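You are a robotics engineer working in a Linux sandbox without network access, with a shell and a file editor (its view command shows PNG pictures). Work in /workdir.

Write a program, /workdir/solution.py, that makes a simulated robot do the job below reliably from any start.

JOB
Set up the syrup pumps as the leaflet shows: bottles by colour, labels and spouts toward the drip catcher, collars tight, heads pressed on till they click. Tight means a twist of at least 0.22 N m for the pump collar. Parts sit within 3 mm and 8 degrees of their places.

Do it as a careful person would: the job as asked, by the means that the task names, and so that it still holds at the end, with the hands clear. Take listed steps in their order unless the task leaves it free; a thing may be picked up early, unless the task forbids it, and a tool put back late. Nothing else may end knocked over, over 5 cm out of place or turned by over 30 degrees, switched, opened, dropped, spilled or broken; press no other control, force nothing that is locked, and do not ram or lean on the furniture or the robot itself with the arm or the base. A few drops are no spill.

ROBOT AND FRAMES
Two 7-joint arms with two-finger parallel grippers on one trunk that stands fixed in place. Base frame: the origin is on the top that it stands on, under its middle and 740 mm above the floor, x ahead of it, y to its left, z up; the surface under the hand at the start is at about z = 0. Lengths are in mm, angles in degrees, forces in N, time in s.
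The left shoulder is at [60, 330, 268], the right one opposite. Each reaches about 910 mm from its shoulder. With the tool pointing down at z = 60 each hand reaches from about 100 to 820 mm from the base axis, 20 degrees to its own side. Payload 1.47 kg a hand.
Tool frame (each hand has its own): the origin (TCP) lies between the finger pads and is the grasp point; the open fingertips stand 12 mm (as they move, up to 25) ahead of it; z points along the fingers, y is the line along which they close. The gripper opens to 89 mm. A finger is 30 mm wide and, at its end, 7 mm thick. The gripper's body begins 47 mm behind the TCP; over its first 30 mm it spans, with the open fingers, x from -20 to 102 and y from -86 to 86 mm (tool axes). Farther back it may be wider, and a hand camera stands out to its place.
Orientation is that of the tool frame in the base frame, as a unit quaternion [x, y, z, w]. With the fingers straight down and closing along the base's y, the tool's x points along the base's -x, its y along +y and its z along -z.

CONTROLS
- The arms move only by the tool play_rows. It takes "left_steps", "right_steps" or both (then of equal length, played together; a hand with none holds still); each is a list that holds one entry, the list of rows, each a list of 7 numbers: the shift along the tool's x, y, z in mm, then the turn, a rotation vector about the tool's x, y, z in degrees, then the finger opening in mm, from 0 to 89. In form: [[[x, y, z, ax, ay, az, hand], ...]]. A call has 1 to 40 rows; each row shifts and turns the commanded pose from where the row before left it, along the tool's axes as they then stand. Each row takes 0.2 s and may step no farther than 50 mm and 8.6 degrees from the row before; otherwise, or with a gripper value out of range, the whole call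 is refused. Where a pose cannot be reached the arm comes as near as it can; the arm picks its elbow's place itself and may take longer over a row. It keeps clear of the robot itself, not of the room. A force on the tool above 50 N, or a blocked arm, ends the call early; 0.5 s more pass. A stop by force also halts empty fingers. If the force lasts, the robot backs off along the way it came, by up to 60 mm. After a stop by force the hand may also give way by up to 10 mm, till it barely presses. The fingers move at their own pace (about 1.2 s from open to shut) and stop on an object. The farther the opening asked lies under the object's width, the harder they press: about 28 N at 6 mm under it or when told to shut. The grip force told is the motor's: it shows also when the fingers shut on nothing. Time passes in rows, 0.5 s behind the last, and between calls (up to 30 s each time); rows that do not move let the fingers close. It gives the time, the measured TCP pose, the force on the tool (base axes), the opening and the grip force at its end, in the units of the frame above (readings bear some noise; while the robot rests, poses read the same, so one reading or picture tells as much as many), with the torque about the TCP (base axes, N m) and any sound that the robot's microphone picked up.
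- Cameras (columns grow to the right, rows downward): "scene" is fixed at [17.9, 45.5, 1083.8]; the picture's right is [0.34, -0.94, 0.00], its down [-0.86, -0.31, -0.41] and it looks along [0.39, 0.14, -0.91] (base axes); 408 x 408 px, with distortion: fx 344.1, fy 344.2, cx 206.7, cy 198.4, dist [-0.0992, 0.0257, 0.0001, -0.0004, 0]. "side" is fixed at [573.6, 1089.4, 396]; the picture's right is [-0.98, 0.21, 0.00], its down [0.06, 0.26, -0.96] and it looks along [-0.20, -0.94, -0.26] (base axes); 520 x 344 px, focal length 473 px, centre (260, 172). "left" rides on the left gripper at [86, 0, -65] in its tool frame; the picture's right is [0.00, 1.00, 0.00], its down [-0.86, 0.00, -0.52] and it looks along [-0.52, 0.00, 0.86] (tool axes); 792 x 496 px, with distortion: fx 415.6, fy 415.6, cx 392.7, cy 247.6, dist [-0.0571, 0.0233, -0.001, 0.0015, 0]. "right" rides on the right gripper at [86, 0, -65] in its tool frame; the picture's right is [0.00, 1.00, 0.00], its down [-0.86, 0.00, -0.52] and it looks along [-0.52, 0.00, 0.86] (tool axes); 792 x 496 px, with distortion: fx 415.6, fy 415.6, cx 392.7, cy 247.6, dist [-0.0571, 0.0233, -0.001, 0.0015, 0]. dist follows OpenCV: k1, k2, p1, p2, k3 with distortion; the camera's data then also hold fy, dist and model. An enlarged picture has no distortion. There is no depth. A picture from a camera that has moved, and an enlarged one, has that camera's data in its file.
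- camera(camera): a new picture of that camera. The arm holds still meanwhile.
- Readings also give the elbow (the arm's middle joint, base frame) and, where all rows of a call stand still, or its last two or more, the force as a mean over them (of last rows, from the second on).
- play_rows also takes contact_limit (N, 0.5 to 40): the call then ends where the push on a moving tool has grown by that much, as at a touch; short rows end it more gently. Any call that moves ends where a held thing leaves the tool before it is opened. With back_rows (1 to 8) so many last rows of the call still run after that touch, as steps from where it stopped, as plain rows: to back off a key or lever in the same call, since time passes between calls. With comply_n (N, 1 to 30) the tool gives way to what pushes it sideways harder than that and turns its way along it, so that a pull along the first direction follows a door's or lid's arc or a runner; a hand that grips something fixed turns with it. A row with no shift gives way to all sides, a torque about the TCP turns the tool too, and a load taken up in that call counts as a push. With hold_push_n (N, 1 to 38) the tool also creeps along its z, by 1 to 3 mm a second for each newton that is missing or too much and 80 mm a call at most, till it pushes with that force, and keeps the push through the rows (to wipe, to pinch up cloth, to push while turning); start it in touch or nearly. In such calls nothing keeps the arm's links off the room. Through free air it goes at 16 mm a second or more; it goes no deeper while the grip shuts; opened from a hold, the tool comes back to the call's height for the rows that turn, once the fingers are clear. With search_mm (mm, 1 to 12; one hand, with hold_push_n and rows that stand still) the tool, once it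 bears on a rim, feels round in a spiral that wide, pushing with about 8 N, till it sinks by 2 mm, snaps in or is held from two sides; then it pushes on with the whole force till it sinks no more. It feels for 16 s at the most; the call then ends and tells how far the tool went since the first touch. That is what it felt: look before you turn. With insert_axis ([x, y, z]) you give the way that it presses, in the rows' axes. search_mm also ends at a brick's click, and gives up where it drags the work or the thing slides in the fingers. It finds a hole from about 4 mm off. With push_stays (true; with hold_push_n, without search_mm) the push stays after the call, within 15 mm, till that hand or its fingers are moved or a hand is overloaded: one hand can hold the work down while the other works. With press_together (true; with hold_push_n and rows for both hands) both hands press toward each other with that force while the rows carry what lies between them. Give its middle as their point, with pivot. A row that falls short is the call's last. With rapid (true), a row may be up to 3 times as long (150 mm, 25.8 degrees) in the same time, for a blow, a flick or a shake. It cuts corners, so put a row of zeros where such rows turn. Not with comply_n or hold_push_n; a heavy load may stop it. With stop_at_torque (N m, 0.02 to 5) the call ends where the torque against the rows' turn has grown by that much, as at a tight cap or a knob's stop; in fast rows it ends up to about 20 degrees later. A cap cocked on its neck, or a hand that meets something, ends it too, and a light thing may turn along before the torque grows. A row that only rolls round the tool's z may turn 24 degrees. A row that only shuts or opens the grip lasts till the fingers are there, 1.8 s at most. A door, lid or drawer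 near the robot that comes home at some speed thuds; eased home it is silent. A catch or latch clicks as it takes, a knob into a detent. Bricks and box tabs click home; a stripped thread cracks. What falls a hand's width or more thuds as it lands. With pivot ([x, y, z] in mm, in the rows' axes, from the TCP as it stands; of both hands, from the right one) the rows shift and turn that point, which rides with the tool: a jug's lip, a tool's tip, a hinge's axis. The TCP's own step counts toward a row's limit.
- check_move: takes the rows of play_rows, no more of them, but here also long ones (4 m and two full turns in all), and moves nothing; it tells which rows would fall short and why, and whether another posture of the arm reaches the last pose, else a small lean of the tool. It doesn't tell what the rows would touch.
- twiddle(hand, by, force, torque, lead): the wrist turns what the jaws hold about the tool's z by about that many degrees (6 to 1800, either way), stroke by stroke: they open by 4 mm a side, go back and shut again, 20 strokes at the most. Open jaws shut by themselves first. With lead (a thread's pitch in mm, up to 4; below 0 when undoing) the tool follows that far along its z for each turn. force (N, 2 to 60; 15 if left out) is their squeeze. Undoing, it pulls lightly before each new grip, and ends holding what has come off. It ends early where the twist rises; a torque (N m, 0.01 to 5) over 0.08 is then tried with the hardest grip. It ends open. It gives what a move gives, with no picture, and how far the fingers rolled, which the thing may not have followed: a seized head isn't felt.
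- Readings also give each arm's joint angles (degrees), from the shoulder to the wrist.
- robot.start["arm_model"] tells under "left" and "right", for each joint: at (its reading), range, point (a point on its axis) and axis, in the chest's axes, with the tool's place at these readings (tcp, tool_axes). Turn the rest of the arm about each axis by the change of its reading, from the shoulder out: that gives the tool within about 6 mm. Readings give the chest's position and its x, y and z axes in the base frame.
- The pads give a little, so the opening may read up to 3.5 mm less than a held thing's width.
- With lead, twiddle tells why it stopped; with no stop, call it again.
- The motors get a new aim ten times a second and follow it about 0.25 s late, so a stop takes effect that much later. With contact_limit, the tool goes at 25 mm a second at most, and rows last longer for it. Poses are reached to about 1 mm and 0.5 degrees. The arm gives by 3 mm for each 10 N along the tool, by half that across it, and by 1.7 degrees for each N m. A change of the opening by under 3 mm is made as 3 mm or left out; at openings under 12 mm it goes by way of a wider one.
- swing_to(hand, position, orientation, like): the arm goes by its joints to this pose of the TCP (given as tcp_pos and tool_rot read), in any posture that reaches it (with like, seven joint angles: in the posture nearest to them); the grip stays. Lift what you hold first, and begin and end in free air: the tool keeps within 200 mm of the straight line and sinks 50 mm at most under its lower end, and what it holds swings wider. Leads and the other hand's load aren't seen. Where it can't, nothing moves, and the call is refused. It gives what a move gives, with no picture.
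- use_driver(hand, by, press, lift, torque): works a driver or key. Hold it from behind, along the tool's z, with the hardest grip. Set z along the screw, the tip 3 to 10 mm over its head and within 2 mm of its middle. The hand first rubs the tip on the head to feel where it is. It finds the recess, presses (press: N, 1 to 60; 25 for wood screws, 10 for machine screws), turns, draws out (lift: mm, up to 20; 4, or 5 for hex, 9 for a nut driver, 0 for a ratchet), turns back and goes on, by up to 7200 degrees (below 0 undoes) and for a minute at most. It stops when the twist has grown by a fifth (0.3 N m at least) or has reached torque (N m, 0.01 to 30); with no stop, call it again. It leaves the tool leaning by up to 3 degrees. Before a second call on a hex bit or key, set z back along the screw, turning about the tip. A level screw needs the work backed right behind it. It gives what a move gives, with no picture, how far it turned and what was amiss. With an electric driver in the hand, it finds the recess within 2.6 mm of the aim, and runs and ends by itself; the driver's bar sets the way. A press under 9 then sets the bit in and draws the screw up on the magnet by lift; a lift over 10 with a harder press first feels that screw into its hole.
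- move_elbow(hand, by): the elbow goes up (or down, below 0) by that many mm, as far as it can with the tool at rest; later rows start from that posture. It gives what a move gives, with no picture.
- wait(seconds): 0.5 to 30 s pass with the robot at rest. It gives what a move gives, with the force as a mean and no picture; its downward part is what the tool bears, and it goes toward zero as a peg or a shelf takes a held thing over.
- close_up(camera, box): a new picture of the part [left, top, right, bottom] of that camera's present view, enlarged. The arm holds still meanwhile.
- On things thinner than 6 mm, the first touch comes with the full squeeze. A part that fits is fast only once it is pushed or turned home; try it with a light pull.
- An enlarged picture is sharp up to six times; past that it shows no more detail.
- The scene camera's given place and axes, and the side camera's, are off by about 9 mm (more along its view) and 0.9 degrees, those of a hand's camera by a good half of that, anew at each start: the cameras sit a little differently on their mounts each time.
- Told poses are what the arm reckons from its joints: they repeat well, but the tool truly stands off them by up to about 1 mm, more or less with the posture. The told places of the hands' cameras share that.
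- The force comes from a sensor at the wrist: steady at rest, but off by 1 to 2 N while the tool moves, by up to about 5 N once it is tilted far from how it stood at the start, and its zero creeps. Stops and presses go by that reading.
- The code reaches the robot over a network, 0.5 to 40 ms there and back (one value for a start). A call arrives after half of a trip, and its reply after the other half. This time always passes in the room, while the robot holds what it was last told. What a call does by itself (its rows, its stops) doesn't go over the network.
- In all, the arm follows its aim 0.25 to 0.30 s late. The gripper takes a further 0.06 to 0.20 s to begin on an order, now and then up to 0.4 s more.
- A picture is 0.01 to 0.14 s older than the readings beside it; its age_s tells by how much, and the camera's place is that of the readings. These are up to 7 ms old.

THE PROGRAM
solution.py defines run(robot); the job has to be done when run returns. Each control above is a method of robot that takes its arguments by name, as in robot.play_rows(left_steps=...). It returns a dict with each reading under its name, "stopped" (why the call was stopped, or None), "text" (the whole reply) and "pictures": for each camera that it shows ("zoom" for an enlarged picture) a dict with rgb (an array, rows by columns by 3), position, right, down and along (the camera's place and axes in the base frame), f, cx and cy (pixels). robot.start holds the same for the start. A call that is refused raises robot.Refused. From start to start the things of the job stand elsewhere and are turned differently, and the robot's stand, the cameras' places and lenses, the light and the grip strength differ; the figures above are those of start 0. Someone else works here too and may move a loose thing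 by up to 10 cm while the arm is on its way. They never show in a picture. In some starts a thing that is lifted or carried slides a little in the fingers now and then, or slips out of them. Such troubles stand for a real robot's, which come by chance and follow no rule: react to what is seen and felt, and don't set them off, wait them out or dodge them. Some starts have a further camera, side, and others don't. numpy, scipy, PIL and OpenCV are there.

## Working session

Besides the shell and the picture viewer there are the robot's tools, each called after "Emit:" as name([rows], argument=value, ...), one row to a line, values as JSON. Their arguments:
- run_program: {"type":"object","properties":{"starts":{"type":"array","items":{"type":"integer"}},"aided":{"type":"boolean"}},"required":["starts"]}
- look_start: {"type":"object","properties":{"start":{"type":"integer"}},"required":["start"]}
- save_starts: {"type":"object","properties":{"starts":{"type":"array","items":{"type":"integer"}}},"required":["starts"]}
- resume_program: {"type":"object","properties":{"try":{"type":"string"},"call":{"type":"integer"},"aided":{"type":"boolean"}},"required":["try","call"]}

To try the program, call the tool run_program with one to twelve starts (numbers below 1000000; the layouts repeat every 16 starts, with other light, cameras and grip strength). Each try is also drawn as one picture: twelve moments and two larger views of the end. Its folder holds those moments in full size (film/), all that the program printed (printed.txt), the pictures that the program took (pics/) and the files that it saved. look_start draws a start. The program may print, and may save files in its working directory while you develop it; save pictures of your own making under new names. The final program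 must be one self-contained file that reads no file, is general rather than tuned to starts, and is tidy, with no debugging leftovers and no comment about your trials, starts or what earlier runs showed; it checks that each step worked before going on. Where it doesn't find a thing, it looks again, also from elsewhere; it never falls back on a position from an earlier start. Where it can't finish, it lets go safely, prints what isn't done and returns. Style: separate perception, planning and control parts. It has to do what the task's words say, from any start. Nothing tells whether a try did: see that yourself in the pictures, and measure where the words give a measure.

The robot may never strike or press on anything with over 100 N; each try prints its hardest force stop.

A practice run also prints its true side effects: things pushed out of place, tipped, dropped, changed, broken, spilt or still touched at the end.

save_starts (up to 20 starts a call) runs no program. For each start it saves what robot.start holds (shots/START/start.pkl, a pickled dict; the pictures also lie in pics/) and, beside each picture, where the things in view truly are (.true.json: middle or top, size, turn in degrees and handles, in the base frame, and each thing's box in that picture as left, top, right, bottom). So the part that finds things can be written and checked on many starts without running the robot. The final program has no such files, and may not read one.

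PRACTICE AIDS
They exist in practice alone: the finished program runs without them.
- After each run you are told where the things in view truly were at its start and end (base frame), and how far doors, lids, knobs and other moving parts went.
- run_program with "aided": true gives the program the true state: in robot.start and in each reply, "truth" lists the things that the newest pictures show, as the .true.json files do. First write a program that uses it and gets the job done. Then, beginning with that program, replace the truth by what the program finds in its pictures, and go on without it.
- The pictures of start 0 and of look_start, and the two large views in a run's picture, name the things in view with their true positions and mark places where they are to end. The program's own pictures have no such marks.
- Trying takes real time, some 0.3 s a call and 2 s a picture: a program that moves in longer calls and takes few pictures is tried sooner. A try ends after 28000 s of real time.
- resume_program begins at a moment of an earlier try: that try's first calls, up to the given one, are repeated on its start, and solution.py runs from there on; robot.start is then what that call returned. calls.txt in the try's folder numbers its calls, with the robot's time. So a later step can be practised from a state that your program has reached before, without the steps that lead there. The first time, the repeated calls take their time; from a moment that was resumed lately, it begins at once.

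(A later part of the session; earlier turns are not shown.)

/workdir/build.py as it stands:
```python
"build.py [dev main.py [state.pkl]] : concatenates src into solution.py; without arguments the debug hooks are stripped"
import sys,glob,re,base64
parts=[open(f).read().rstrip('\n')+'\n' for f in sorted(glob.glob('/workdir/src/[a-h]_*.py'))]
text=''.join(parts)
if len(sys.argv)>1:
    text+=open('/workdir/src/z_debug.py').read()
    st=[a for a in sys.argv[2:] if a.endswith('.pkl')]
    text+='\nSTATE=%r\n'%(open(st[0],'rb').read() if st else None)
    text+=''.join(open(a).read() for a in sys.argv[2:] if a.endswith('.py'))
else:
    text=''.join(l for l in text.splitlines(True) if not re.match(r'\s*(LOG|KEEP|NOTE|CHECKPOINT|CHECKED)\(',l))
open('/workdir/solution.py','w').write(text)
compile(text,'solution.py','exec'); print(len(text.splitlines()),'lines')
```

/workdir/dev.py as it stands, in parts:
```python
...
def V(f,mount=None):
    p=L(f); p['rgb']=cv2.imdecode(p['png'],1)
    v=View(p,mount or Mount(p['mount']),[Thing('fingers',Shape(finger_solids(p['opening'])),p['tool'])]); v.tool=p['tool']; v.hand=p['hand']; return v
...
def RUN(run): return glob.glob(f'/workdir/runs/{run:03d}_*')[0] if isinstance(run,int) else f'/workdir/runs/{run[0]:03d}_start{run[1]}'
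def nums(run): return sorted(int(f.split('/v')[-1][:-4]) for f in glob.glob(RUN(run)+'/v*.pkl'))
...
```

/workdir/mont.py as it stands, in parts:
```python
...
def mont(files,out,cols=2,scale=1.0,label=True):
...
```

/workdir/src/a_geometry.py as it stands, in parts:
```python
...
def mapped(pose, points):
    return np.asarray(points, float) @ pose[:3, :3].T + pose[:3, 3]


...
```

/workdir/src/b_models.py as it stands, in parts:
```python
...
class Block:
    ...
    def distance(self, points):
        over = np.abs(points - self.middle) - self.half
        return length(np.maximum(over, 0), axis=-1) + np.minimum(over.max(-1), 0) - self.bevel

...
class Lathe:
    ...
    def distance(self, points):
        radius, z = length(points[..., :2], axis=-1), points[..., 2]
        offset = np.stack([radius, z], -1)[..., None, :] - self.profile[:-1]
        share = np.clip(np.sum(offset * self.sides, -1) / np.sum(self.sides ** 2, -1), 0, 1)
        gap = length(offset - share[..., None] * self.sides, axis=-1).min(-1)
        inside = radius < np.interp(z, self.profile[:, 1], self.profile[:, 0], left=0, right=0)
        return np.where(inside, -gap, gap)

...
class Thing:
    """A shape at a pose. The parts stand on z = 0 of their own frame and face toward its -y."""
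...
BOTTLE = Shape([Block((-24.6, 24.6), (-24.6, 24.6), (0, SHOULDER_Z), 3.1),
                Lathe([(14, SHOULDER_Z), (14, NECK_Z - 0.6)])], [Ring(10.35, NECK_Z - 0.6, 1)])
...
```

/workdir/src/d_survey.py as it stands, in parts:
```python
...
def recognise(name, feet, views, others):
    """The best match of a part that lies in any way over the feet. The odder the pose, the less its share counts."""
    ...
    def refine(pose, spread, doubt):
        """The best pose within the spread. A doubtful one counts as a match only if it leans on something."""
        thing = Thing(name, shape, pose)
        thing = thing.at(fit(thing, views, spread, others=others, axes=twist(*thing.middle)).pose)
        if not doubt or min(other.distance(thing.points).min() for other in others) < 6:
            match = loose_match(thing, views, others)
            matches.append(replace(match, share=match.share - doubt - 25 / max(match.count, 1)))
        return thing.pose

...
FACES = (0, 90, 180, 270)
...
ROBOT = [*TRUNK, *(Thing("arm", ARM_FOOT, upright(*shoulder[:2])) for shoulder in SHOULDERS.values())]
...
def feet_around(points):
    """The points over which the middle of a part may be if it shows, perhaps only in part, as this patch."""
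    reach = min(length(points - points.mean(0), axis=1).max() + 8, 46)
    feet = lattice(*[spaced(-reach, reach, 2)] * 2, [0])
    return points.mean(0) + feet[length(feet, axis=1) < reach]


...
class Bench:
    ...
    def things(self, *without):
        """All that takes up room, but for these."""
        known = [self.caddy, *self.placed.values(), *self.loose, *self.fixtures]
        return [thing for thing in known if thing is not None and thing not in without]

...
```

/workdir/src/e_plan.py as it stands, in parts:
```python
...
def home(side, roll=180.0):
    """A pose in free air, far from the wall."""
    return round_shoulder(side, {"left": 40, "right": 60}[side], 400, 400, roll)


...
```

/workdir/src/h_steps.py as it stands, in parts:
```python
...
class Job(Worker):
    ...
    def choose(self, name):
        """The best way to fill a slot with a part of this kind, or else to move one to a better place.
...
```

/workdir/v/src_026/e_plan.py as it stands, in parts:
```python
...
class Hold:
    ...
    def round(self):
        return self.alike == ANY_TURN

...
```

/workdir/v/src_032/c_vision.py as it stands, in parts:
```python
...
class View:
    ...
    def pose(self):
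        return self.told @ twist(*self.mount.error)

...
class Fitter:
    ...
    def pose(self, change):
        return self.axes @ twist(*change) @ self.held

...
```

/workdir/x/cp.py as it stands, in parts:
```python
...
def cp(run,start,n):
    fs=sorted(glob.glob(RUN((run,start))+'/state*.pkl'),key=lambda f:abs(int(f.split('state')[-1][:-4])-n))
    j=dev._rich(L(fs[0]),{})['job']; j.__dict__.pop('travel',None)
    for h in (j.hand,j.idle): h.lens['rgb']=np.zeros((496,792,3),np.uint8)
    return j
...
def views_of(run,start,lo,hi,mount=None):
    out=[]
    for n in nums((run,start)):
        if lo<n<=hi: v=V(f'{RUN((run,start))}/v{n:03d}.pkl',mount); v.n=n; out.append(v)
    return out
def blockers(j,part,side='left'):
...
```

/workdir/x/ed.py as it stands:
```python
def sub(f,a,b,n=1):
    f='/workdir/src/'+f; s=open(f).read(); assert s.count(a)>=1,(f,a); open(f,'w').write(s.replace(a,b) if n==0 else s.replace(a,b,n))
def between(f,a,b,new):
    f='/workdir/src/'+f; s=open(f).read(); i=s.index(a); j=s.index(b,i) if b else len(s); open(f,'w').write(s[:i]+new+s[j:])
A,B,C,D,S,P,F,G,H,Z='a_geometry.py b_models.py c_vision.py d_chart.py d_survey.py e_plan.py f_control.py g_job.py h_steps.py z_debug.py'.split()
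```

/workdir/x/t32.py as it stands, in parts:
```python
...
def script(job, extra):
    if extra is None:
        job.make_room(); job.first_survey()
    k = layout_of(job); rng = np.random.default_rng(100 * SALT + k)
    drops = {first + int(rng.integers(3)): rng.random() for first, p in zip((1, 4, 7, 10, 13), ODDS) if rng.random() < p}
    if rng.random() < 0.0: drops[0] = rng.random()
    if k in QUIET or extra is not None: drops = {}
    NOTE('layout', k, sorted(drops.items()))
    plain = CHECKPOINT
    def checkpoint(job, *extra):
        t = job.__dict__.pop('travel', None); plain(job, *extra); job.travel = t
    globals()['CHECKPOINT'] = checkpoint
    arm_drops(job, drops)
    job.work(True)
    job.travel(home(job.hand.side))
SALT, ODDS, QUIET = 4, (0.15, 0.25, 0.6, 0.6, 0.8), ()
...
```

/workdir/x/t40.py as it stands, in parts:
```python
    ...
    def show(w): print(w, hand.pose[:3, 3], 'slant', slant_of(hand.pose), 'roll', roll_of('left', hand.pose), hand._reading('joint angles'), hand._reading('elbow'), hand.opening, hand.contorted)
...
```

```bash
cd /workdir/x; grep -n "def skin" -A8 ../src/b_models.py; python3 - <<'EOF'
from ed import *
sub(S,'min(other.distance(thing.points).min() for other in others) < 6:','min(other.distance(mapped(thing.pose, shape.skin)).min() for other in others) < 6:')
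EOF
cat > q21.py <<'EOF'
from cp import *
j=cp(39,91,100); b=j.bench; b.loose=[t for t in b.loose if t.colour!='green']
vs=views_of(39,91,169,177); feet=feet_around(np.array([[564,260,0.],[564+40,260,0],[564-40,260,0]]))
O=b.things()+ROBOT
t=time.time(); m=recognise('bottle',feet,vs,O); print(show(m),time.time()-t, m.pose[2,:3].round(2))
part=Thing('bottle',BOTTLE,m.pose); part.colour='green'; part.label_turns=FACES; b.loose.append(part); print(part.middle, blockers(j,part))
j.hand.aim=home('left'); t=time.time(); p=j.choose('bottle'); print(time.time()-t)
EOF
OMP_NUM_THREADS=1 python3 q21.py | cut -c1-220; tail -n +32 q20a.txt | cut -c1-150
```

```text
169:    def skin(self):
170-        return self.surface(2.0)
171-
172-    def distance(self, points):
173-        return np.min([solid.distance(points) for solid in self.solids], axis=0)
174-
175-    def surface(self, step):
176-        return np.vstack([solid.surface(step) for solid in self.solids])
177-
[562.77 333.39  30.66] yaw 12.73 tilt 90.00 share 0.62 n 456 48.52546715736389 [-0.94  0.34  0.  ]
[576.91 270.8   30.66] {(80, 'OK'): 39, (80, ('rack',)): 1, (80, ('leaflet',)): 15, (50, 'OK'): 20, (50, ('rack',)): 50}
  v0 plan <bottlegreen [563. 333.  31.] 13 tilt 90 ax -77> left t180 l60 [-13.   0.  88.] pick s36 r133 rel s60 r131 [ 350. -150.    0.] None 16.32
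31.82904839515686
31 ok <caddy [422. 196.   0.] -10> 173s bottle:detour-l66 bottle:detour-l17 collar:detour-l22 collar:detour-l30 spring:detour-l29 head:detour-l40
32 ok <caddy [339. 164.   0.] 62> 88s bottle:detour-l17 collar:detour-l30
33 ok <caddy [369. 212.   0.] -88> 71s collar:detour-l22
34 ok <caddy [258. 307.   0.] 54> 129s bottle:36
```

```bash
cd /workdir; sed -i 's/^SALT, ODDS, QUIET = .*/SALT, ODDS, QUIET = 5, (0.3, 0.5, 0.6, 0.6, 0.8), ()/; s/^    job.travel(home(job.hand.side))/    with contextlib.suppress(Setback): job.travel(home(job.hand.side))/' x/t32.py; python3 build.py dev x/t32.py
```

```text
2874 lines
```

Emit:
run_program(starts=[96,97,98,99,100,101,102,103], aided=true)

```text
start 96: the program ran to its end; ended at 1756 s after 778 calls; force stops 0; side effects: none; picture: runs/040_start96/film.png
truly, at the start (base frame, mm): syrup caddy middle [282.0, 255.0, 17.0], turned -29.0 degrees; drip catcher middle [350.0, -138.0, 9.0], turned -109.0 degrees; syrup bottle middle [450.0, 520.0, 64.0], turned 22.0 degrees; pump body middle [703.0, 416.0, 99.0], turned -158.0 degrees; pump spring middle [469.0, 153.0, 12.0], turned 165.0 degrees; syrup bottle middle [547.0, 492.0, 64.0], turned -101.0 degrees; pump body middle [642.0, 392.0, 99.0], turned -158.0 degrees; pump spring middle [380.0, 71.0, 12.0], turned 176.0 degrees; syrup bottle middle [325.0, 447.0, 64.0], turned -58.0 degrees; pump body middle [582.0, 368.0, 99.0], turned -158.0 degrees; pump spring middle [202.0, 125.0, 12.0], turned 64.0 degrees; pump collar middle [119.0, 165.0, 10.0], turned 163.0 degrees; pump collar middle [157.0, 84.0, 10.0], turned 109.0 degrees; pump collar middle [171.0, -63.0, 10.0], turned 52.0 degrees; pump head middle [290.0,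 27.0, 14.0], turned -122.0 degrees; pump head middle [234.0, -92.0, 14.0], turned 136.0 degrees
truly, at the end (base frame, mm): syrup caddy middle [282.0, 255.0, 17.0], turned -29.0 degrees; drip catcher middle [264.0, 221.0, 17.0], turned -29.0 degrees; syrup bottle middle [223.0, 325.0, 74.0], turned -28.0 degrees; pump body middle [372.0, 242.0, 108.0], turned -175.0 degrees; pump spring middle [298.0, 284.0, 157.0], turned -179.0 degrees; syrup bottle middle [297.0, 284.0, 74.0], turned -28.0 degrees; pump body middle [297.0, 284.0, 108.0], turned -178.0 degrees; pump spring middle [336.0, 251.0, 46.0], turned -55.0 degrees; syrup bottle middle [372.0, 242.0, 74.0], turned -27.0 degrees; pump body middle [223.0, 324.0, 108.0], turned -164.0 degrees; pump spring middle [223.0, 325.0, 157.0], turned 125.0 degrees; pump collar middle [372.0, 242.0, 135.0], turned -144.0 degrees; pump collar middle [223.0, 325.0, 135.0], turned 148.0 degrees; pump collar middle [297.0, 284.0, 135.0], turned 111.0 degrees; pump head middle [290.0, 27.0, 14.0], turned -122.0 degrees; pump head middle [234.0, -92.0, 14.0], turned 136.0 degrees
Setback: injected drop.
Setback: no spring is to be seen within reach.
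Setback: no spring is to be seen within reach.
Setback: no spring is to be seen within reach.

start 97: the program ran to its end; ended at 1000 s after 461 calls; force stops 0; side effects: none; picture: runs/040_start97/film.png
truly, at the start (base frame, mm): syrup caddy middle [424.0, 93.0, 17.0], turned -140.0 degrees; drip catcher middle [290.0, -148.0, 9.0], turned -135.0 degrees; syrup bottle middle [526.0, 479.0, 64.0], turned -120.0 degrees; pump body middle [642.0, 428.0, 99.0], turned -129.0 degrees; pump spring middle [270.0, 115.0, 12.0], turned 139.0 degrees; syrup bottle middle [611.0, 563.0, 64.0], turned 20.0 degrees; pump body middle [601.0, 377.0, 99.0], turned -129.0 degrees; pump spring middle [276.0, -40.0, 12.0], turned 57.0 degrees; syrup bottle middle [445.0, 427.0, 64.0], turned 68.0 degrees; pump body middle [560.0, 327.0, 99.0], turned -129.0 degrees; pump spring middle [441.0, -144.0, 12.0], turned -102.0 degrees; pump collar middle [197.0, 182.0, 10.0], turned -103.0 degrees; pump collar middle [40.0, 98.0, 10.0], turned -147.0 degrees; pump collar middle [78.0, -70.0, 10.0], turned 97.0 degrees; pump head middle [204.0, 25.0, 14.0], turned -136.0 degrees; pump head middle [217.0, -97.0, 14.0], turned -160.0 degrees
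truly, at the end (base frame, mm): syrup caddy middle [424.0, 93.0, 17.0], turned -140.0 degrees; drip catcher middle [400.0, 123.0, 17.0], turned -140.0 degrees; syrup bottle middle [511.0, 122.0, 74.0], turned -139.0 degrees; pump body middle [379.0, 13.0, 109.0], turned 174.0 degrees; pump spring middle [270.0, 115.0, 12.0], turned 139.0 degrees; syrup bottle middle [445.0, 68.0, 74.0], turned -140.0 degrees; pump body middle [445.0, 68.0, 108.0], turned -167.0 degrees; pump spring middle [276.0, -40.0, 12.0], turned 57.0 degrees; syrup bottle middle [380.0, 13.0, 74.0], turned -141.0 degrees; pump body middle [511.0, 122.0, 108.0], turned -154.0 degrees; pump spring middle [441.0, -144.0, 12.0], turned -102.0 degrees; pump collar middle [445.0, 68.0, 135.0], turned -90.0 degrees; pump collar middle [511.0, 122.0, 135.0], turned -88.0 degrees; pump collar middle [428.0, -41.0, 10.0], turned 29.0 degrees; pump head middle [204.0, 25.0, 14.0], turned -136.0 degrees; pump head middle [217.0, -97.0, 14.0], turned -160.0 degrees
Setback: injected drop.
Setback: no collar is to be seen within reach.
Setback: no collar is to be seen within reach.
Setback: no collar is to be seen within reach.

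start 98: the program ran to its end; ended at 2913 s after 901 calls; force stops 0; side effects: none; picture: runs/040_start98/film.png
truly, at the start (base frame, mm): syrup caddy middle [219.0, 241.0, 17.0], turned -123.0 degrees; drip catcher middle [255.0, -184.0, 9.0], turned -135.0 degrees; syrup bottle middle [380.0, 426.0, 64.0], turned -163.0 degrees; pump body middle [690.0, 282.0, 99.0], turned -149.0 degrees; pump spring middle [397.0, 0.0, 12.0], turned -7.0 degrees; syrup bottle middle [288.0, 499.0, 64.0], turned -95.0 degrees; pump body middle [634.0, 249.0, 99.0], turned -149.0 degrees; pump spring middle [129.0, 70.0, 12.0], turned -123.0 degrees; syrup bottle middle [393.0, 135.0, 64.0], turned -131.0 degrees; pump body middle [578.0, 216.0, 99.0], turned -149.0 degrees; pump spring middle [317.0, 16.0, 12.0], turned 115.0 degrees; pump collar middle [345.0, 67.0, 10.0], turned 28.0 degrees; pump collar middle [103.0, 7.0, 10.0], turned 37.0 degrees; pump collar middle [58.0, -113.0, 10.0], turned -155.0 degrees; pump head middle [249.0, -76.0, 14.0], turned -112.0 degrees; pump head middle [154.0, -106.0, 14.0], turned -130.0 degrees
truly, at the end (base frame, mm): syrup caddy middle [219.0, 241.0, 17.0], turned -123.0 degrees; drip catcher middle [188.0, 262.0, 17.0], turned -123.0 degrees; syrup bottle middle [280.0, 274.0, 78.0], turned -123.0 degrees; pump body middle [690.0, 282.0, 99.0], turned -149.0 degrees; pump spring middle [397.0, 0.0, 12.0], turned -7.0 degrees; syrup bottle middle [245.0, 220.0, 76.0], turned -123.0 degrees; pump body middle [634.0, 249.0, 99.0], turned -149.0 degrees; pump spring middle [129.0, 70.0, 12.0], turned -123.0 degrees; syrup bottle middle [200.0, 153.0, 74.0], turned -123.0 degrees; pump body middle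 [578.0, 216.0, 99.0], turned -149.0 degrees; pump spring middle [317.0, 16.0, 12.0], turned 115.0 degrees; pump collar middle [345.0, 67.0, 10.0], turned 28.0 degrees; pump collar middle [103.0, 7.0, 10.0], turned 37.0 degrees; pump collar middle [58.0, -113.0, 10.0], turned -155.0 degrees; pump head middle [249.0, -76.0, 14.0], turned -112.0 degrees; pump head middle [154.0, -106.0, 14.0], turned -130.0 degrees
Setback: injected drop.
Setback: no bottle is to be seen within reach.
Setback: no bottle is to be seen within reach.
Setback: no bottle is to be seen within reach.

start 99: the program ran to its end; ended at 2351 s after 1063 calls; force stops 0; side effects: none; picture: runs/040_start99/film.png
truly, at the start (base frame, mm): syrup caddy middle [444.0, 181.0, 17.0], turned -156.0 degrees; drip catcher middle [325.0, -113.0, 9.0], turned -135.0 degrees; syrup bottle middle [410.0, 453.0, 64.0], turned -5.0 degrees; pump body middle [719.0, 392.0, 99.0], turned -137.0 degrees; pump spring middle [186.0, 228.0, 12.0], turned 21.0 degrees; syrup bottle middle [715.0, 598.0, 64.0], turned -125.0 degrees; pump body middle [671.0, 348.0, 99.0], turned -137.0 degrees; syrup bottle middle [509.0, 386.0, 64.0], turned -48.0 degrees; pump body middle [623.0, 304.0, 99.0], turned -137.0 degrees; pump spring middle [35.0, 163.0, 12.0], turned -126.0 degrees; pump collar middle [195.0, 127.0, 10.0], turned 101.0 degrees; pump collar middle [100.0, 133.0, 10.0], turned -39.0 degrees; pump collar middle [116.0, 55.0, 10.0], turned -85.0 degrees; pump head middle [282.0, 43.0, 14.0], turned -151.0 degrees; pump head middle [204.0, -38.0, 14.0], turned -170.0 degrees; pump head middle [175.0, -193.0, 14.0], turned 20.0 degrees
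truly, at the end (base frame, mm): syrup caddy middle [444.0, 181.0, 17.0], turned -156.0 degrees; drip catcher middle [428.0, 216.0, 17.0], turned -156.0 degrees; syrup bottle middle [535.0, 186.0, 74.0], turned -155.0 degrees; pump body middle [380.0, 117.0, 108.0], turned -171.0 degrees; pump spring middle [536.0, 186.0, 157.0], turned 41.0 degrees; syrup bottle middle [457.0, 152.0, 74.0], turned -155.0 degrees; pump body middle [535.0, 186.0, 108.0], turned -154.0 degrees; syrup bottle middle [380.0, 117.0, 74.0], turned -156.0 degrees; pump body middle [457.0, 152.0, 108.0], turned 148.0 degrees; pump spring middle [380.0, 118.0, 157.0], turned 19.0 degrees; pump collar middle [457.0, 152.0, 135.0], turned 132.0 degrees; pump collar middle [380.0, 117.0, 135.0], turned 4.0 degrees; pump collar middle [535.0, 186.0, 135.0], turned -40.0 degrees; pump head middle [527.0, 205.0, 184.0], turned -156.0 degrees; pump head middle [449.0, 170.0, 185.0], turned -156.0 degrees; pump head middle [373.0, 136.0, 184.0], turned -157.0 degrees
Setback: the left arm was stopped (stopped in row 7 (left hand): the held thing left the tool).
Setback: injected drop.
Setback: injected drop.
Setback: the spring does not go in.
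Setback: the fingers did not close on the spring.
Setback: injected drop.

start 100: the program ran to its end; ended at 1169 s after 526 calls; force stops 0; side effects: none; picture: runs/040_start100/film.png
truly, at the start (base frame, mm): syrup caddy middle [365.0, 234.0, 17.0], turned -5.0 degrees; drip catcher middle [343.0, -111.0, 9.0], turned -132.0 degrees; syrup bottle middle [551.0, 471.0, 64.0], turned 52.0 degrees; pump body middle [732.0, 355.0, 99.0], turned -122.0 degrees; pump spring middle [517.0, 80.0, 12.0], turned -77.0 degrees; syrup bottle middle [751.0, 533.0, 64.0], turned -53.0 degrees; pump body middle [698.0, 300.0, 99.0], turned -122.0 degrees; pump spring middle [237.0, -129.0, 12.0], turned 163.0 degrees; syrup bottle middle [427.0, 457.0, 64.0], turned 115.0 degrees; pump body middle [663.0, 245.0, 99.0], turned -122.0 degrees; pump spring middle [141.0, 184.0, 12.0], turned -125.0 degrees; pump collar middle [221.0, 94.0, 10.0], turned -103.0 degrees; pump collar middle [80.0, 136.0, 10.0], turned -22.0 degrees; pump collar middle [144.0, -62.0, 10.0], turned 42.0 degrees; pump head middle [318.0, 2.0, 14.0], turned -137.0 degrees; pump head middle [213.0, -8.0, 14.0], turned -61.0 degrees
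truly, at the end (base frame, mm): syrup caddy middle [365.0, 234.0, 17.0], turned -5.0 degrees; drip catcher middle [363.0, 195.0, 17.0], turned 175.0 degrees; syrup bottle middle [284.0, 273.0, 74.0], turned -5.0 degrees; pump body middle [453.0, 259.0, 108.0], turned -136.0 degrees; pump spring middle [284.0, 272.0, 157.0], turned -71.0 degrees; syrup bottle middle [368.0, 266.0, 74.0], turned -5.0 degrees; pump body middle [284.0, 272.0, 108.0], turned -143.0 degrees; pump spring middle [369.0, 267.0, 157.0], turned -142.0 degrees; syrup bottle middle [453.0, 259.0, 74.0], turned -4.0 degrees; pump body middle [369.0, 266.0, 108.0], turned -127.0 degrees; pump spring middle [453.0, 259.0, 157.0], turned -70.0 degrees; pump collar middle [368.0, 266.0, 135.0], turned -66.0 degrees; pump collar middle [453.0, 259.0, 135.0], turned 35.0 degrees; pump collar middle [284.0, 273.0, 135.0], turned 98.0 degrees; pump head middle [283.0, 252.0, 184.0], turned -4.0 degrees; pump head middle [368.0, 246.0, 184.0], turned -4.0 degrees
Setback: injected drop.

start 101: the program ran to its end; ended at 2155 s after 969 calls; force stops 0; side effects: none; picture: runs/040_start101/film.png
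truly, at the start (base frame, mm): syrup caddy middle [394.0, 207.0, 17.0], turned -138.0 degrees; drip catcher middle [295.0, -147.0, 9.0], turned 41.0 degrees; syrup bottle middle [593.0, 452.0, 64.0], turned 49.0 degrees; pump body middle [716.0, 374.0, 99.0], turned -127.0 degrees; pump spring middle [266.0, 321.0, 12.0], turned -26.0 degrees; syrup bottle middle [559.0, 532.0, 64.0], turned 62.0 degrees; pump body middle [677.0, 322.0, 99.0], turned -127.0 degrees; pump spring middle [521.0, 133.0, 12.0], turned -51.0 degrees; syrup bottle middle [446.0, 448.0, 64.0], turned -93.0 degrees; pump body middle [639.0, 270.0, 99.0], turned -127.0 degrees; pump spring middle [257.0, 59.0, 12.0], turned 178.0 degrees; pump collar middle [155.0, 251.0, 10.0], turned 133.0 degrees; pump collar middle [182.0, 139.0, 10.0], turned -21.0 degrees; pump collar middle [22.0, 101.0, 10.0], turned -103.0 degrees; pump head middle [387.0, -5.0, 14.0], turned 80.0 degrees; pump head middle [240.0, -37.0, 14.0], turned -174.0 degrees
truly, at the end (base frame, mm): syrup caddy middle [393.0, 208.0, 17.0], turned -139.0 degrees; drip catcher middle [368.0, 236.0, 17.0], turned 41.0 degrees; syrup bottle middle [479.0, 239.0, 74.0], turned -139.0 degrees; pump body middle [351.0, 127.0, 108.0], turned -169.0 degrees; pump spring middle [351.0, 127.0, 157.0], turned -102.0 degrees; syrup bottle middle [414.0, 183.0, 74.0], turned -140.0 degrees; pump body middle [479.0, 239.0, 108.0], turned -139.0 degrees; pump spring middle [479.0, 239.0, 157.0], turned -42.0 degrees; syrup bottle middle [351.0, 127.0, 74.0], turned -139.0 degrees; pump body middle [414.0, 183.0, 108.0], turned -140.0 degrees; pump spring middle [414.0, 182.0, 157.0], turned -155.0 degrees; pump collar middle [351.0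, 127.0, 135.0], turned 107.0 degrees; pump collar middle [414.0, 183.0, 135.0], turned -165.0 degrees; pump collar middle [479.0, 239.0, 135.0], turned -115.0 degrees; pump head middle [465.0, 254.0, 184.0], turned -138.0 degrees; pump head middle [337.0, 142.0, 184.0], turned -137.0 degrees
Setback: injected drop.
Setback: the left arm was stopped (stopped in row 7 (left hand): the held thing left the tool).
Setback: the left arm was stopped (stopped in row 16 (left hand): the arm was blocked (forearm on something outside)).
Setback: injected drop.
Setback: injected drop.

start 102: the program ran to its end; ended at 1751 s after 668 calls; force stops 0; side effects: none; picture: runs/040_start102/film.png
truly, at the start (base frame, mm): syrup caddy middle [382.0, 278.0, 17.0], turned -49.0 degrees; drip catcher middle [346.0, -102.0, 9.0], turned -123.0 degrees; syrup bottle middle [612.0, 557.0, 64.0], turned 169.0 degrees; pump body middle [748.0, 387.0, 99.0], turned -124.0 degrees; pump spring middle [185.0, 134.0, 12.0], turned 60.0 degrees; syrup bottle middle [818.0, 474.0, 64.0], turned 177.0 degrees; pump body middle [711.0, 334.0, 99.0], turned -124.0 degrees; pump spring middle [502.0, 28.0, 12.0], turned 88.0 degrees; syrup bottle middle [494.0, 361.0, 64.0], turned 69.0 degrees; pump body middle [675.0, 280.0, 99.0], turned -124.0 degrees; pump spring middle [189.0, 224.0, 12.0], turned 79.0 degrees; pump collar middle [303.0, 47.0, 10.0], turned -128.0 degrees; pump collar middle [101.0, 72.0, 10.0], turned 35.0 degrees; pump collar middle [158.0, 34.0, 10.0], turned 152.0 degrees; pump head middle [279.0, -28.0, 14.0], turned -130.0 degrees; pump head middle [201.0, -56.0, 14.0], turned 116.0 degrees
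truly, at the end (base frame, mm): syrup caddy middle [382.0, 278.0, 17.0], turned -49.0 degrees; drip catcher middle [354.0, 253.0, 17.0], turned -49.0 degrees; syrup bottle middle [352.0, 364.0, 74.0], turned -49.0 degrees; pump body middle [473.0, 325.0, 11.0], turned -119.0 degrees; pump spring middle [185.0, 134.0, 12.0], turned 60.0 degrees; syrup bottle middle [407.0, 299.0, 74.0], turned -49.0 degrees; pump body middle [352.0, 365.0, 109.0], turned -63.0 degrees; pump spring middle [502.0, 28.0, 12.0], turned 88.0 degrees; syrup bottle middle [462.0, 235.0, 74.0], turned -49.0 degrees; pump body middle [407.0, 300.0, 109.0], turned -126.0 degrees; pump spring middle [189.0, 224.0, 12.0], turned 79.0 degrees; pump collar middle [303.0, 47.0, 10.0], turned -128.0 degrees; pump collar middle [101.0, 72.0, 10.0], turned 35.0 degrees; pump collar middle [158.0, 34.0, 10.0], turned 152.0 degrees; pump head middle [279.0, -28.0, 14.0], turned -130.0 degrees; pump head middle [201.0, -56.0, 14.0], turned 116.0 degrees
Setback: the left arm was stopped (stopped in row 4 (left hand): the held thing left the tool).
Setback: injected drop.
Setback: no body is to be seen within reach.
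Setback: no body is to be seen within reach.

start 103: the program ran to its end; ended at 2594 s after 1094 calls; force stops 0; side effects: none; picture: runs/040_start103/film.png
truly, at the start (base frame, mm): syrup caddy middle [380.0, 199.0, 17.0], turned -119.0 degrees; drip catcher middle [359.0, -91.0, 9.0], turned -127.0 degrees; syrup bottle middle [572.0, 399.0, 64.0], turned 52.0 degrees; pump body middle [751.0, 353.0, 99.0], turned -139.0 degrees; pump spring middle [551.0, 297.0, 12.0], turned -28.0 degrees; syrup bottle middle [504.0, 529.0, 64.0], turned 109.0 degrees; pump body middle [702.0, 310.0, 99.0], turned -139.0 degrees; pump spring middle [596.0, 212.0, 12.0], turned -100.0 degrees; syrup bottle middle [458.0, 430.0, 64.0], turned 51.0 degrees; pump body middle [653.0, 268.0, 99.0], turned -139.0 degrees; pump spring middle [158.0, 258.0, 12.0], turned 157.0 degrees; pump collar middle [108.0, 149.0, 10.0], turned -60.0 degrees; pump collar middle [151.0, -2.0, 10.0], turned 2.0 degrees; pump collar middle [167.0, -170.0, 10.0], turned -176.0 degrees; pump head middle [311.0, 2.0, 14.0], turned -140.0 degrees; pump head middle [219.0, 70.0, 14.0], turned -162.0 degrees
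truly, at the end (base frame, mm): syrup caddy middle [380.0, 199.0, 17.0], turned -119.0 degrees; drip catcher middle [346.0, 217.0, 17.0], turned -119.0 degrees; syrup bottle middle [449.0, 258.0, 74.0], turned -120.0 degrees; pump body middle [367.0, 109.0, 108.0], turned 160.0 degrees; pump spring middle [409.0, 182.0, 157.0], turned -47.0 degrees; syrup bottle middle [409.0, 183.0, 74.0], turned -119.0 degrees; pump body middle [449.0, 258.0, 108.0], turned -176.0 degrees; pump spring middle [449.0, 258.0, 157.0], turned -103.0 degrees; syrup bottle middle [367.0, 109.0, 74.0], turned -119.0 degrees; pump body middle [409.0, 183.0, 108.0], turned -152.0 degrees; pump spring middle [368.0, 109.0, 157.0], turned 142.0 degrees; pump collar middle [367.0, 109.0, 135.0], turned -145.0 degrees; pump collar middle [409.0, 183.0, 135.0], turned 38.0 degrees; pump collar middle [449.0, 258.0, 135.0], turned -30.0 degrees; pump head middle [392.0, 192.0, 184.0], turned -118.0 degrees; pump head middle [431.0, 268.0, 184.0], turned -119.0 degrees
Setback: injected drop.
Setback: injected drop.
Setback: injected drop.
Setback: injected drop.
Setback: the fingers met something beside the head.
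Setback: the fingers did not close on the head.
```

```bash
cd /workdir; tail -n +36 x/q20a.txt | grep -c ok;  grep FAIL x/q20a.txt | cut -c1-200; for s in 96 97 98 102; do echo == $s;  grep -E "DROPPED|examined|stock" runs/040_start$s/log.txt | sed -n '/DROPPED/,$p' | cut -c1-200 | grep -v "share 0\.[0-2]" | head -6; done; cd x; OMP_NUM_THREADS=1 python3 -c "
from cp import *
import re
ims=[]
for st in (96,97,98,102):
    t=open(RUN((40,st))+'/log.txt').read(); t=t[t.index('DROPPED'):]
    ex=[(float(m[2]),int(m[1])) for m in re.finditer(r'v(\d+) examined.*?share (\S+)',t)][:6]; n0=max(ex)[1]
    for n in [k for k in nums((40,st)) if k<=n0][-3:]:
        im=(255*(V(f'{RUN((40,st))}/v{n:03d}.pkl').rgb[...,::-1]/255)**.8).astype(np.uint8).copy(); cv2.putText(im,f'{st}:{n}',(5,28),0,1,(0,255,255),2); ims.append(im)
mont(ims,'/workdir/v/m.png',3,.6)
"
```

```text
24
25 FAIL <caddy [237. 262.   0.] 103> 122s bottle:38 collar:detour-l41 NO STANCE screw 2
53 FAIL <caddy [267. 273.   0.] 156> 481s bottle:detour-l63 bottle:48 head:detour-l25 head:detour-l55 NO STANCE turn 2
== 96
  v327 DROPPED spring 13 [318.91 258.86 236.57]
  v385 examined [332.36 256.68   0.  ] True 3 ((spring [[335.89 251.16  33.54] yaw 113.00 tilt 0.0 share 0.77 n 164]))
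  v385 stock (<head [ 200. -266.   -0.] 176> <head [306.  17.   0.] -122> <head [ 219. -106.    0.] 136> <spring [468. 153.   0.] 0> <spring [201. 126.   0.] -0> <spring [336. 251.  34.] 113>) (<leafl
  v483 examined [332.58 256.68   0.  ] True 3 ((spring [[335.8  250.94  33.61] yaw -95.39 tilt 0.0 share 0.80 n 164]))
  v492 examined [371.99 242.34 158.6 ] False 3 ((spring [[378.62 259.86 186.15] yaw -125.32 tilt 90.0 share 0.30 n 199]))
  v501 examined [207.35 295.72  -0.  ] False 3 ((spring [[230.54 247.42  35.33] yaw -123.50 tilt 90.0 share 0.36 n 207]))
== 97
  v234 DROPPED collar 17 [412.28  32.38 228.8 ]
  v283 stock (<head [  60. -178.    0.] 24> <head [ 223. -117.    0.] -160> <head [217.  10.   0.] -136> <collar [197. 182.   0.] 0> <collar [40. 97.  0.] 0> <spring [276. -40.   0.] -0> <spring [ 440
  v405 stock (<head [  59. -178.    0.] 24> <head [ 224. -117.    0.] -159> <head [217.  10.   0.] -136> <spring [275. -40.   0.] -0> <spring [ 440. -144.    0.] 0> <spring [270. 115.   0.] 0> <collar
  v458 stock (<head [  60. -178.    0.] 24> <head [ 223. -117.    0.] -160> <head [218.  10.   0.] -136> <spring [275. -40.   0.] -0> <spring [ 440. -144.    0.] 0> <spring [270. 115.   0.] 0> <collar
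== 98
  v150 DROPPED bottle 8 [292.73 294.59 142.18]
  v230 examined [264.48 311.97  -0.  ] False 3 ((bottle [[175.04 242.82  46.13] yaw -52.46 tilt 90.0 share 0.35 n 430]))
  v239 examined [218.   240.81   0.  ] False 3 ((bottle [[147.25 204.25  44.86] yaw 3.07 tilt 90.0 share 0.39 n 391]))
  v248 examined [171.52 169.64   0.  ] False 3 ((bottle [[131.23 174.87  52.44] yaw 146.12 tilt 90.0 share 0.35 n 391]))
  v350 examined [264.07 312.28   0.  ] False 3 ((bottle [[250.8  353.38  52.79] yaw -111.19 tilt 90.0 share 0.39 n 406]))
  v359 examined [217.73 241.02   0.  ] False 3 ((bottle [[157.53 224.82  81.02] yaw -113.89 tilt 116.3 share 0.39 n 314]))
== 102
  v321 DROPPED body 6 [631.83 303.   305.09]
  v379 examined [481.54 326.9    0.  ] True 3 ((body [[540.97 281.4    3.04] yaw 147.07 tilt 84.6 share 0.81 n 633]))
  v379 stock (<head [183. -65.   0.] 116> <head [ 126. -203.   -0.] 123> <head [294. -41.   0.] -130> <collar [101.  73.  -0.] 0> <collar [302.  47.  -0.] 0> <collar [158.  35.  -0.] 0> <spring [501. 
  v437 examined [481.6 327.    0. ] True 3 ((body [[540.75 281.38   3.04] yaw 147.12 tilt 84.6 share 0.81 n 633]))
  v455 examined [381.67 278.39  -0.  ] False 3 ((body [[313.6  270.83  35.26] yaw 129.53 tilt 98.8 share 0.38 n 437]))
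  v464 examined [326.27 342.86  -0.  ] False 3 ((body [[351.93 211.59  25.03] yaw -64.47 tilt 91.6 share 0.34 n 568]))Traceback (most recent call last):
  File "<string>", line 7, in <module>
    ex=[(float(m[2]),int(m[1])) for m in re.finditer(r'v(\d+) examined.*?share (\S+)',t)][:6]; n0=max(ex)[1]
                                                                                                  ~~~^^^^
ValueError: max() iterable argument is empty
```

View /workdir/v/m.png

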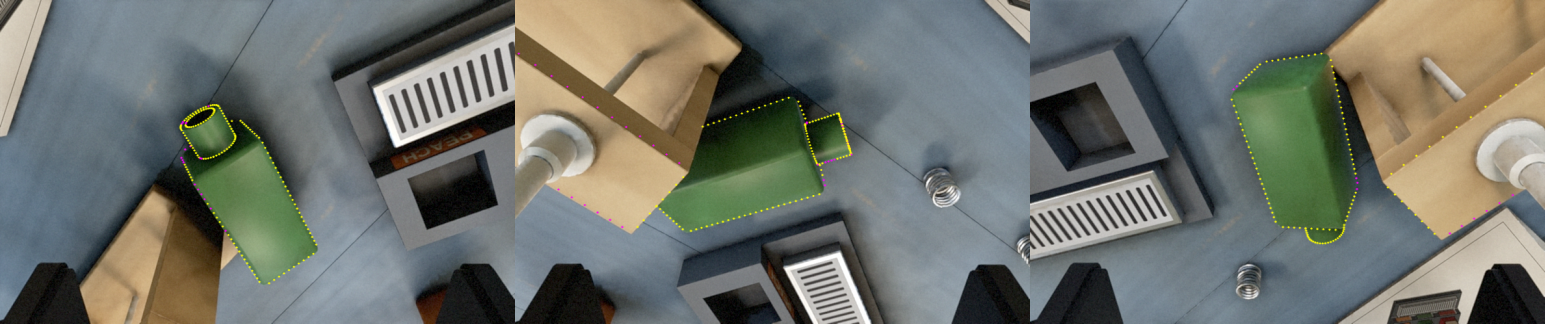

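```bash
cd /workdir; ls; ls src; wc -l src/*; ls runs | tail -20
```

```text
ba.py
build.py
dev.py
fake.py
geo.py
lg.py
meas.py
mont.py
pics
runs
shots
solution.py
src
start0
truths.py
v
x
a_geometry.py
b_models.py
c_vision.py
d_chart.py
d_survey.py
e_plan.py
f_control.py
g_job.py
h_steps.py
x_base.py
z_debug.py
    96 src/a_geometry.py
   322 src/b_models.py
   298 src/c_vision.py
   138 src/d_chart.py
   470 src/d_survey.py
   502 src/e_plan.py
   185 src/f_control.py
   321 src/g_job.py
   401 src/h_steps.py
    66 src/x_base.py
    99 src/z_debug.py
  2898 total
035_start87
036_start85
037_start85
038_start85
039_start88
039_start89
039_start90
039_start91
039_start92
039_start93
039_start94
039_start95
040_start100
040_start101
040_start102
040_start103
040_start96
040_start97
040_start98
040_start99
```

```bash
cd /workdir; python3 build.py; wc solution.py; awk 'length>120' solution.py | wc -l; grep -n -i "NOTE\|TRUE\[\|truth\|LOG(" solution.py | head; python3 -m pyflakes solution.py 2>&1 | head; cat build.py
```

```text
2699 lines
  2699  15813 132944 solution.py
0
914:        tones = np.log(read_pixels(view.rgb, view.project(points)).mean(1) + 4).reshape(-1, 4)
1094:    pale = np.log([np.median(colours.min(1).reshape(3, -1), axis=1) for colours, _ in shown])
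1184:    def note_seated(self):
2169:        """Reads the bottles' colours and labels, and notes which parts are in their slots."""
2173:        self.bench.note_seated()
2512:        self.bench.note_seated()
2579:        """Looks at a placed collar or head, notes its turn and height, and tells whether it is all the way down."""
python3.13: No module named pyflakes
"build.py [dev main.py [state.pkl]] : concatenates src into solution.py; without arguments the debug hooks are stripped"
import sys,glob,re,base64
parts=[open(f).read().rstrip('\n')+'\n' for f in sorted(glob.glob('/workdir/src/[a-h]_*.py'))]
text=''.join(parts)
if len(sys.argv)>1:
    text+=open('/workdir/src/z_debug.py').read()
    st=[a for a in sys.argv[2:] if a.endswith('.pkl')]
    text+='\nSTATE=%r\n'%(open(st[0],'rb').read() if st else None)
    text+=''.join(open(a).read() for a in sys.argv[2:] if a.endswith('.py'))
else:
    text=''.join(l for l in text.splitlines(True) if not re.match(r'\s*(LOG|KEEP|NOTE|CHECKPOINT|CHECKED)\(',l))
open('/workdir/solution.py','w').write(text)
compile(text,'solution.py','exec'); print(len(text.splitlines()),'lines')
```

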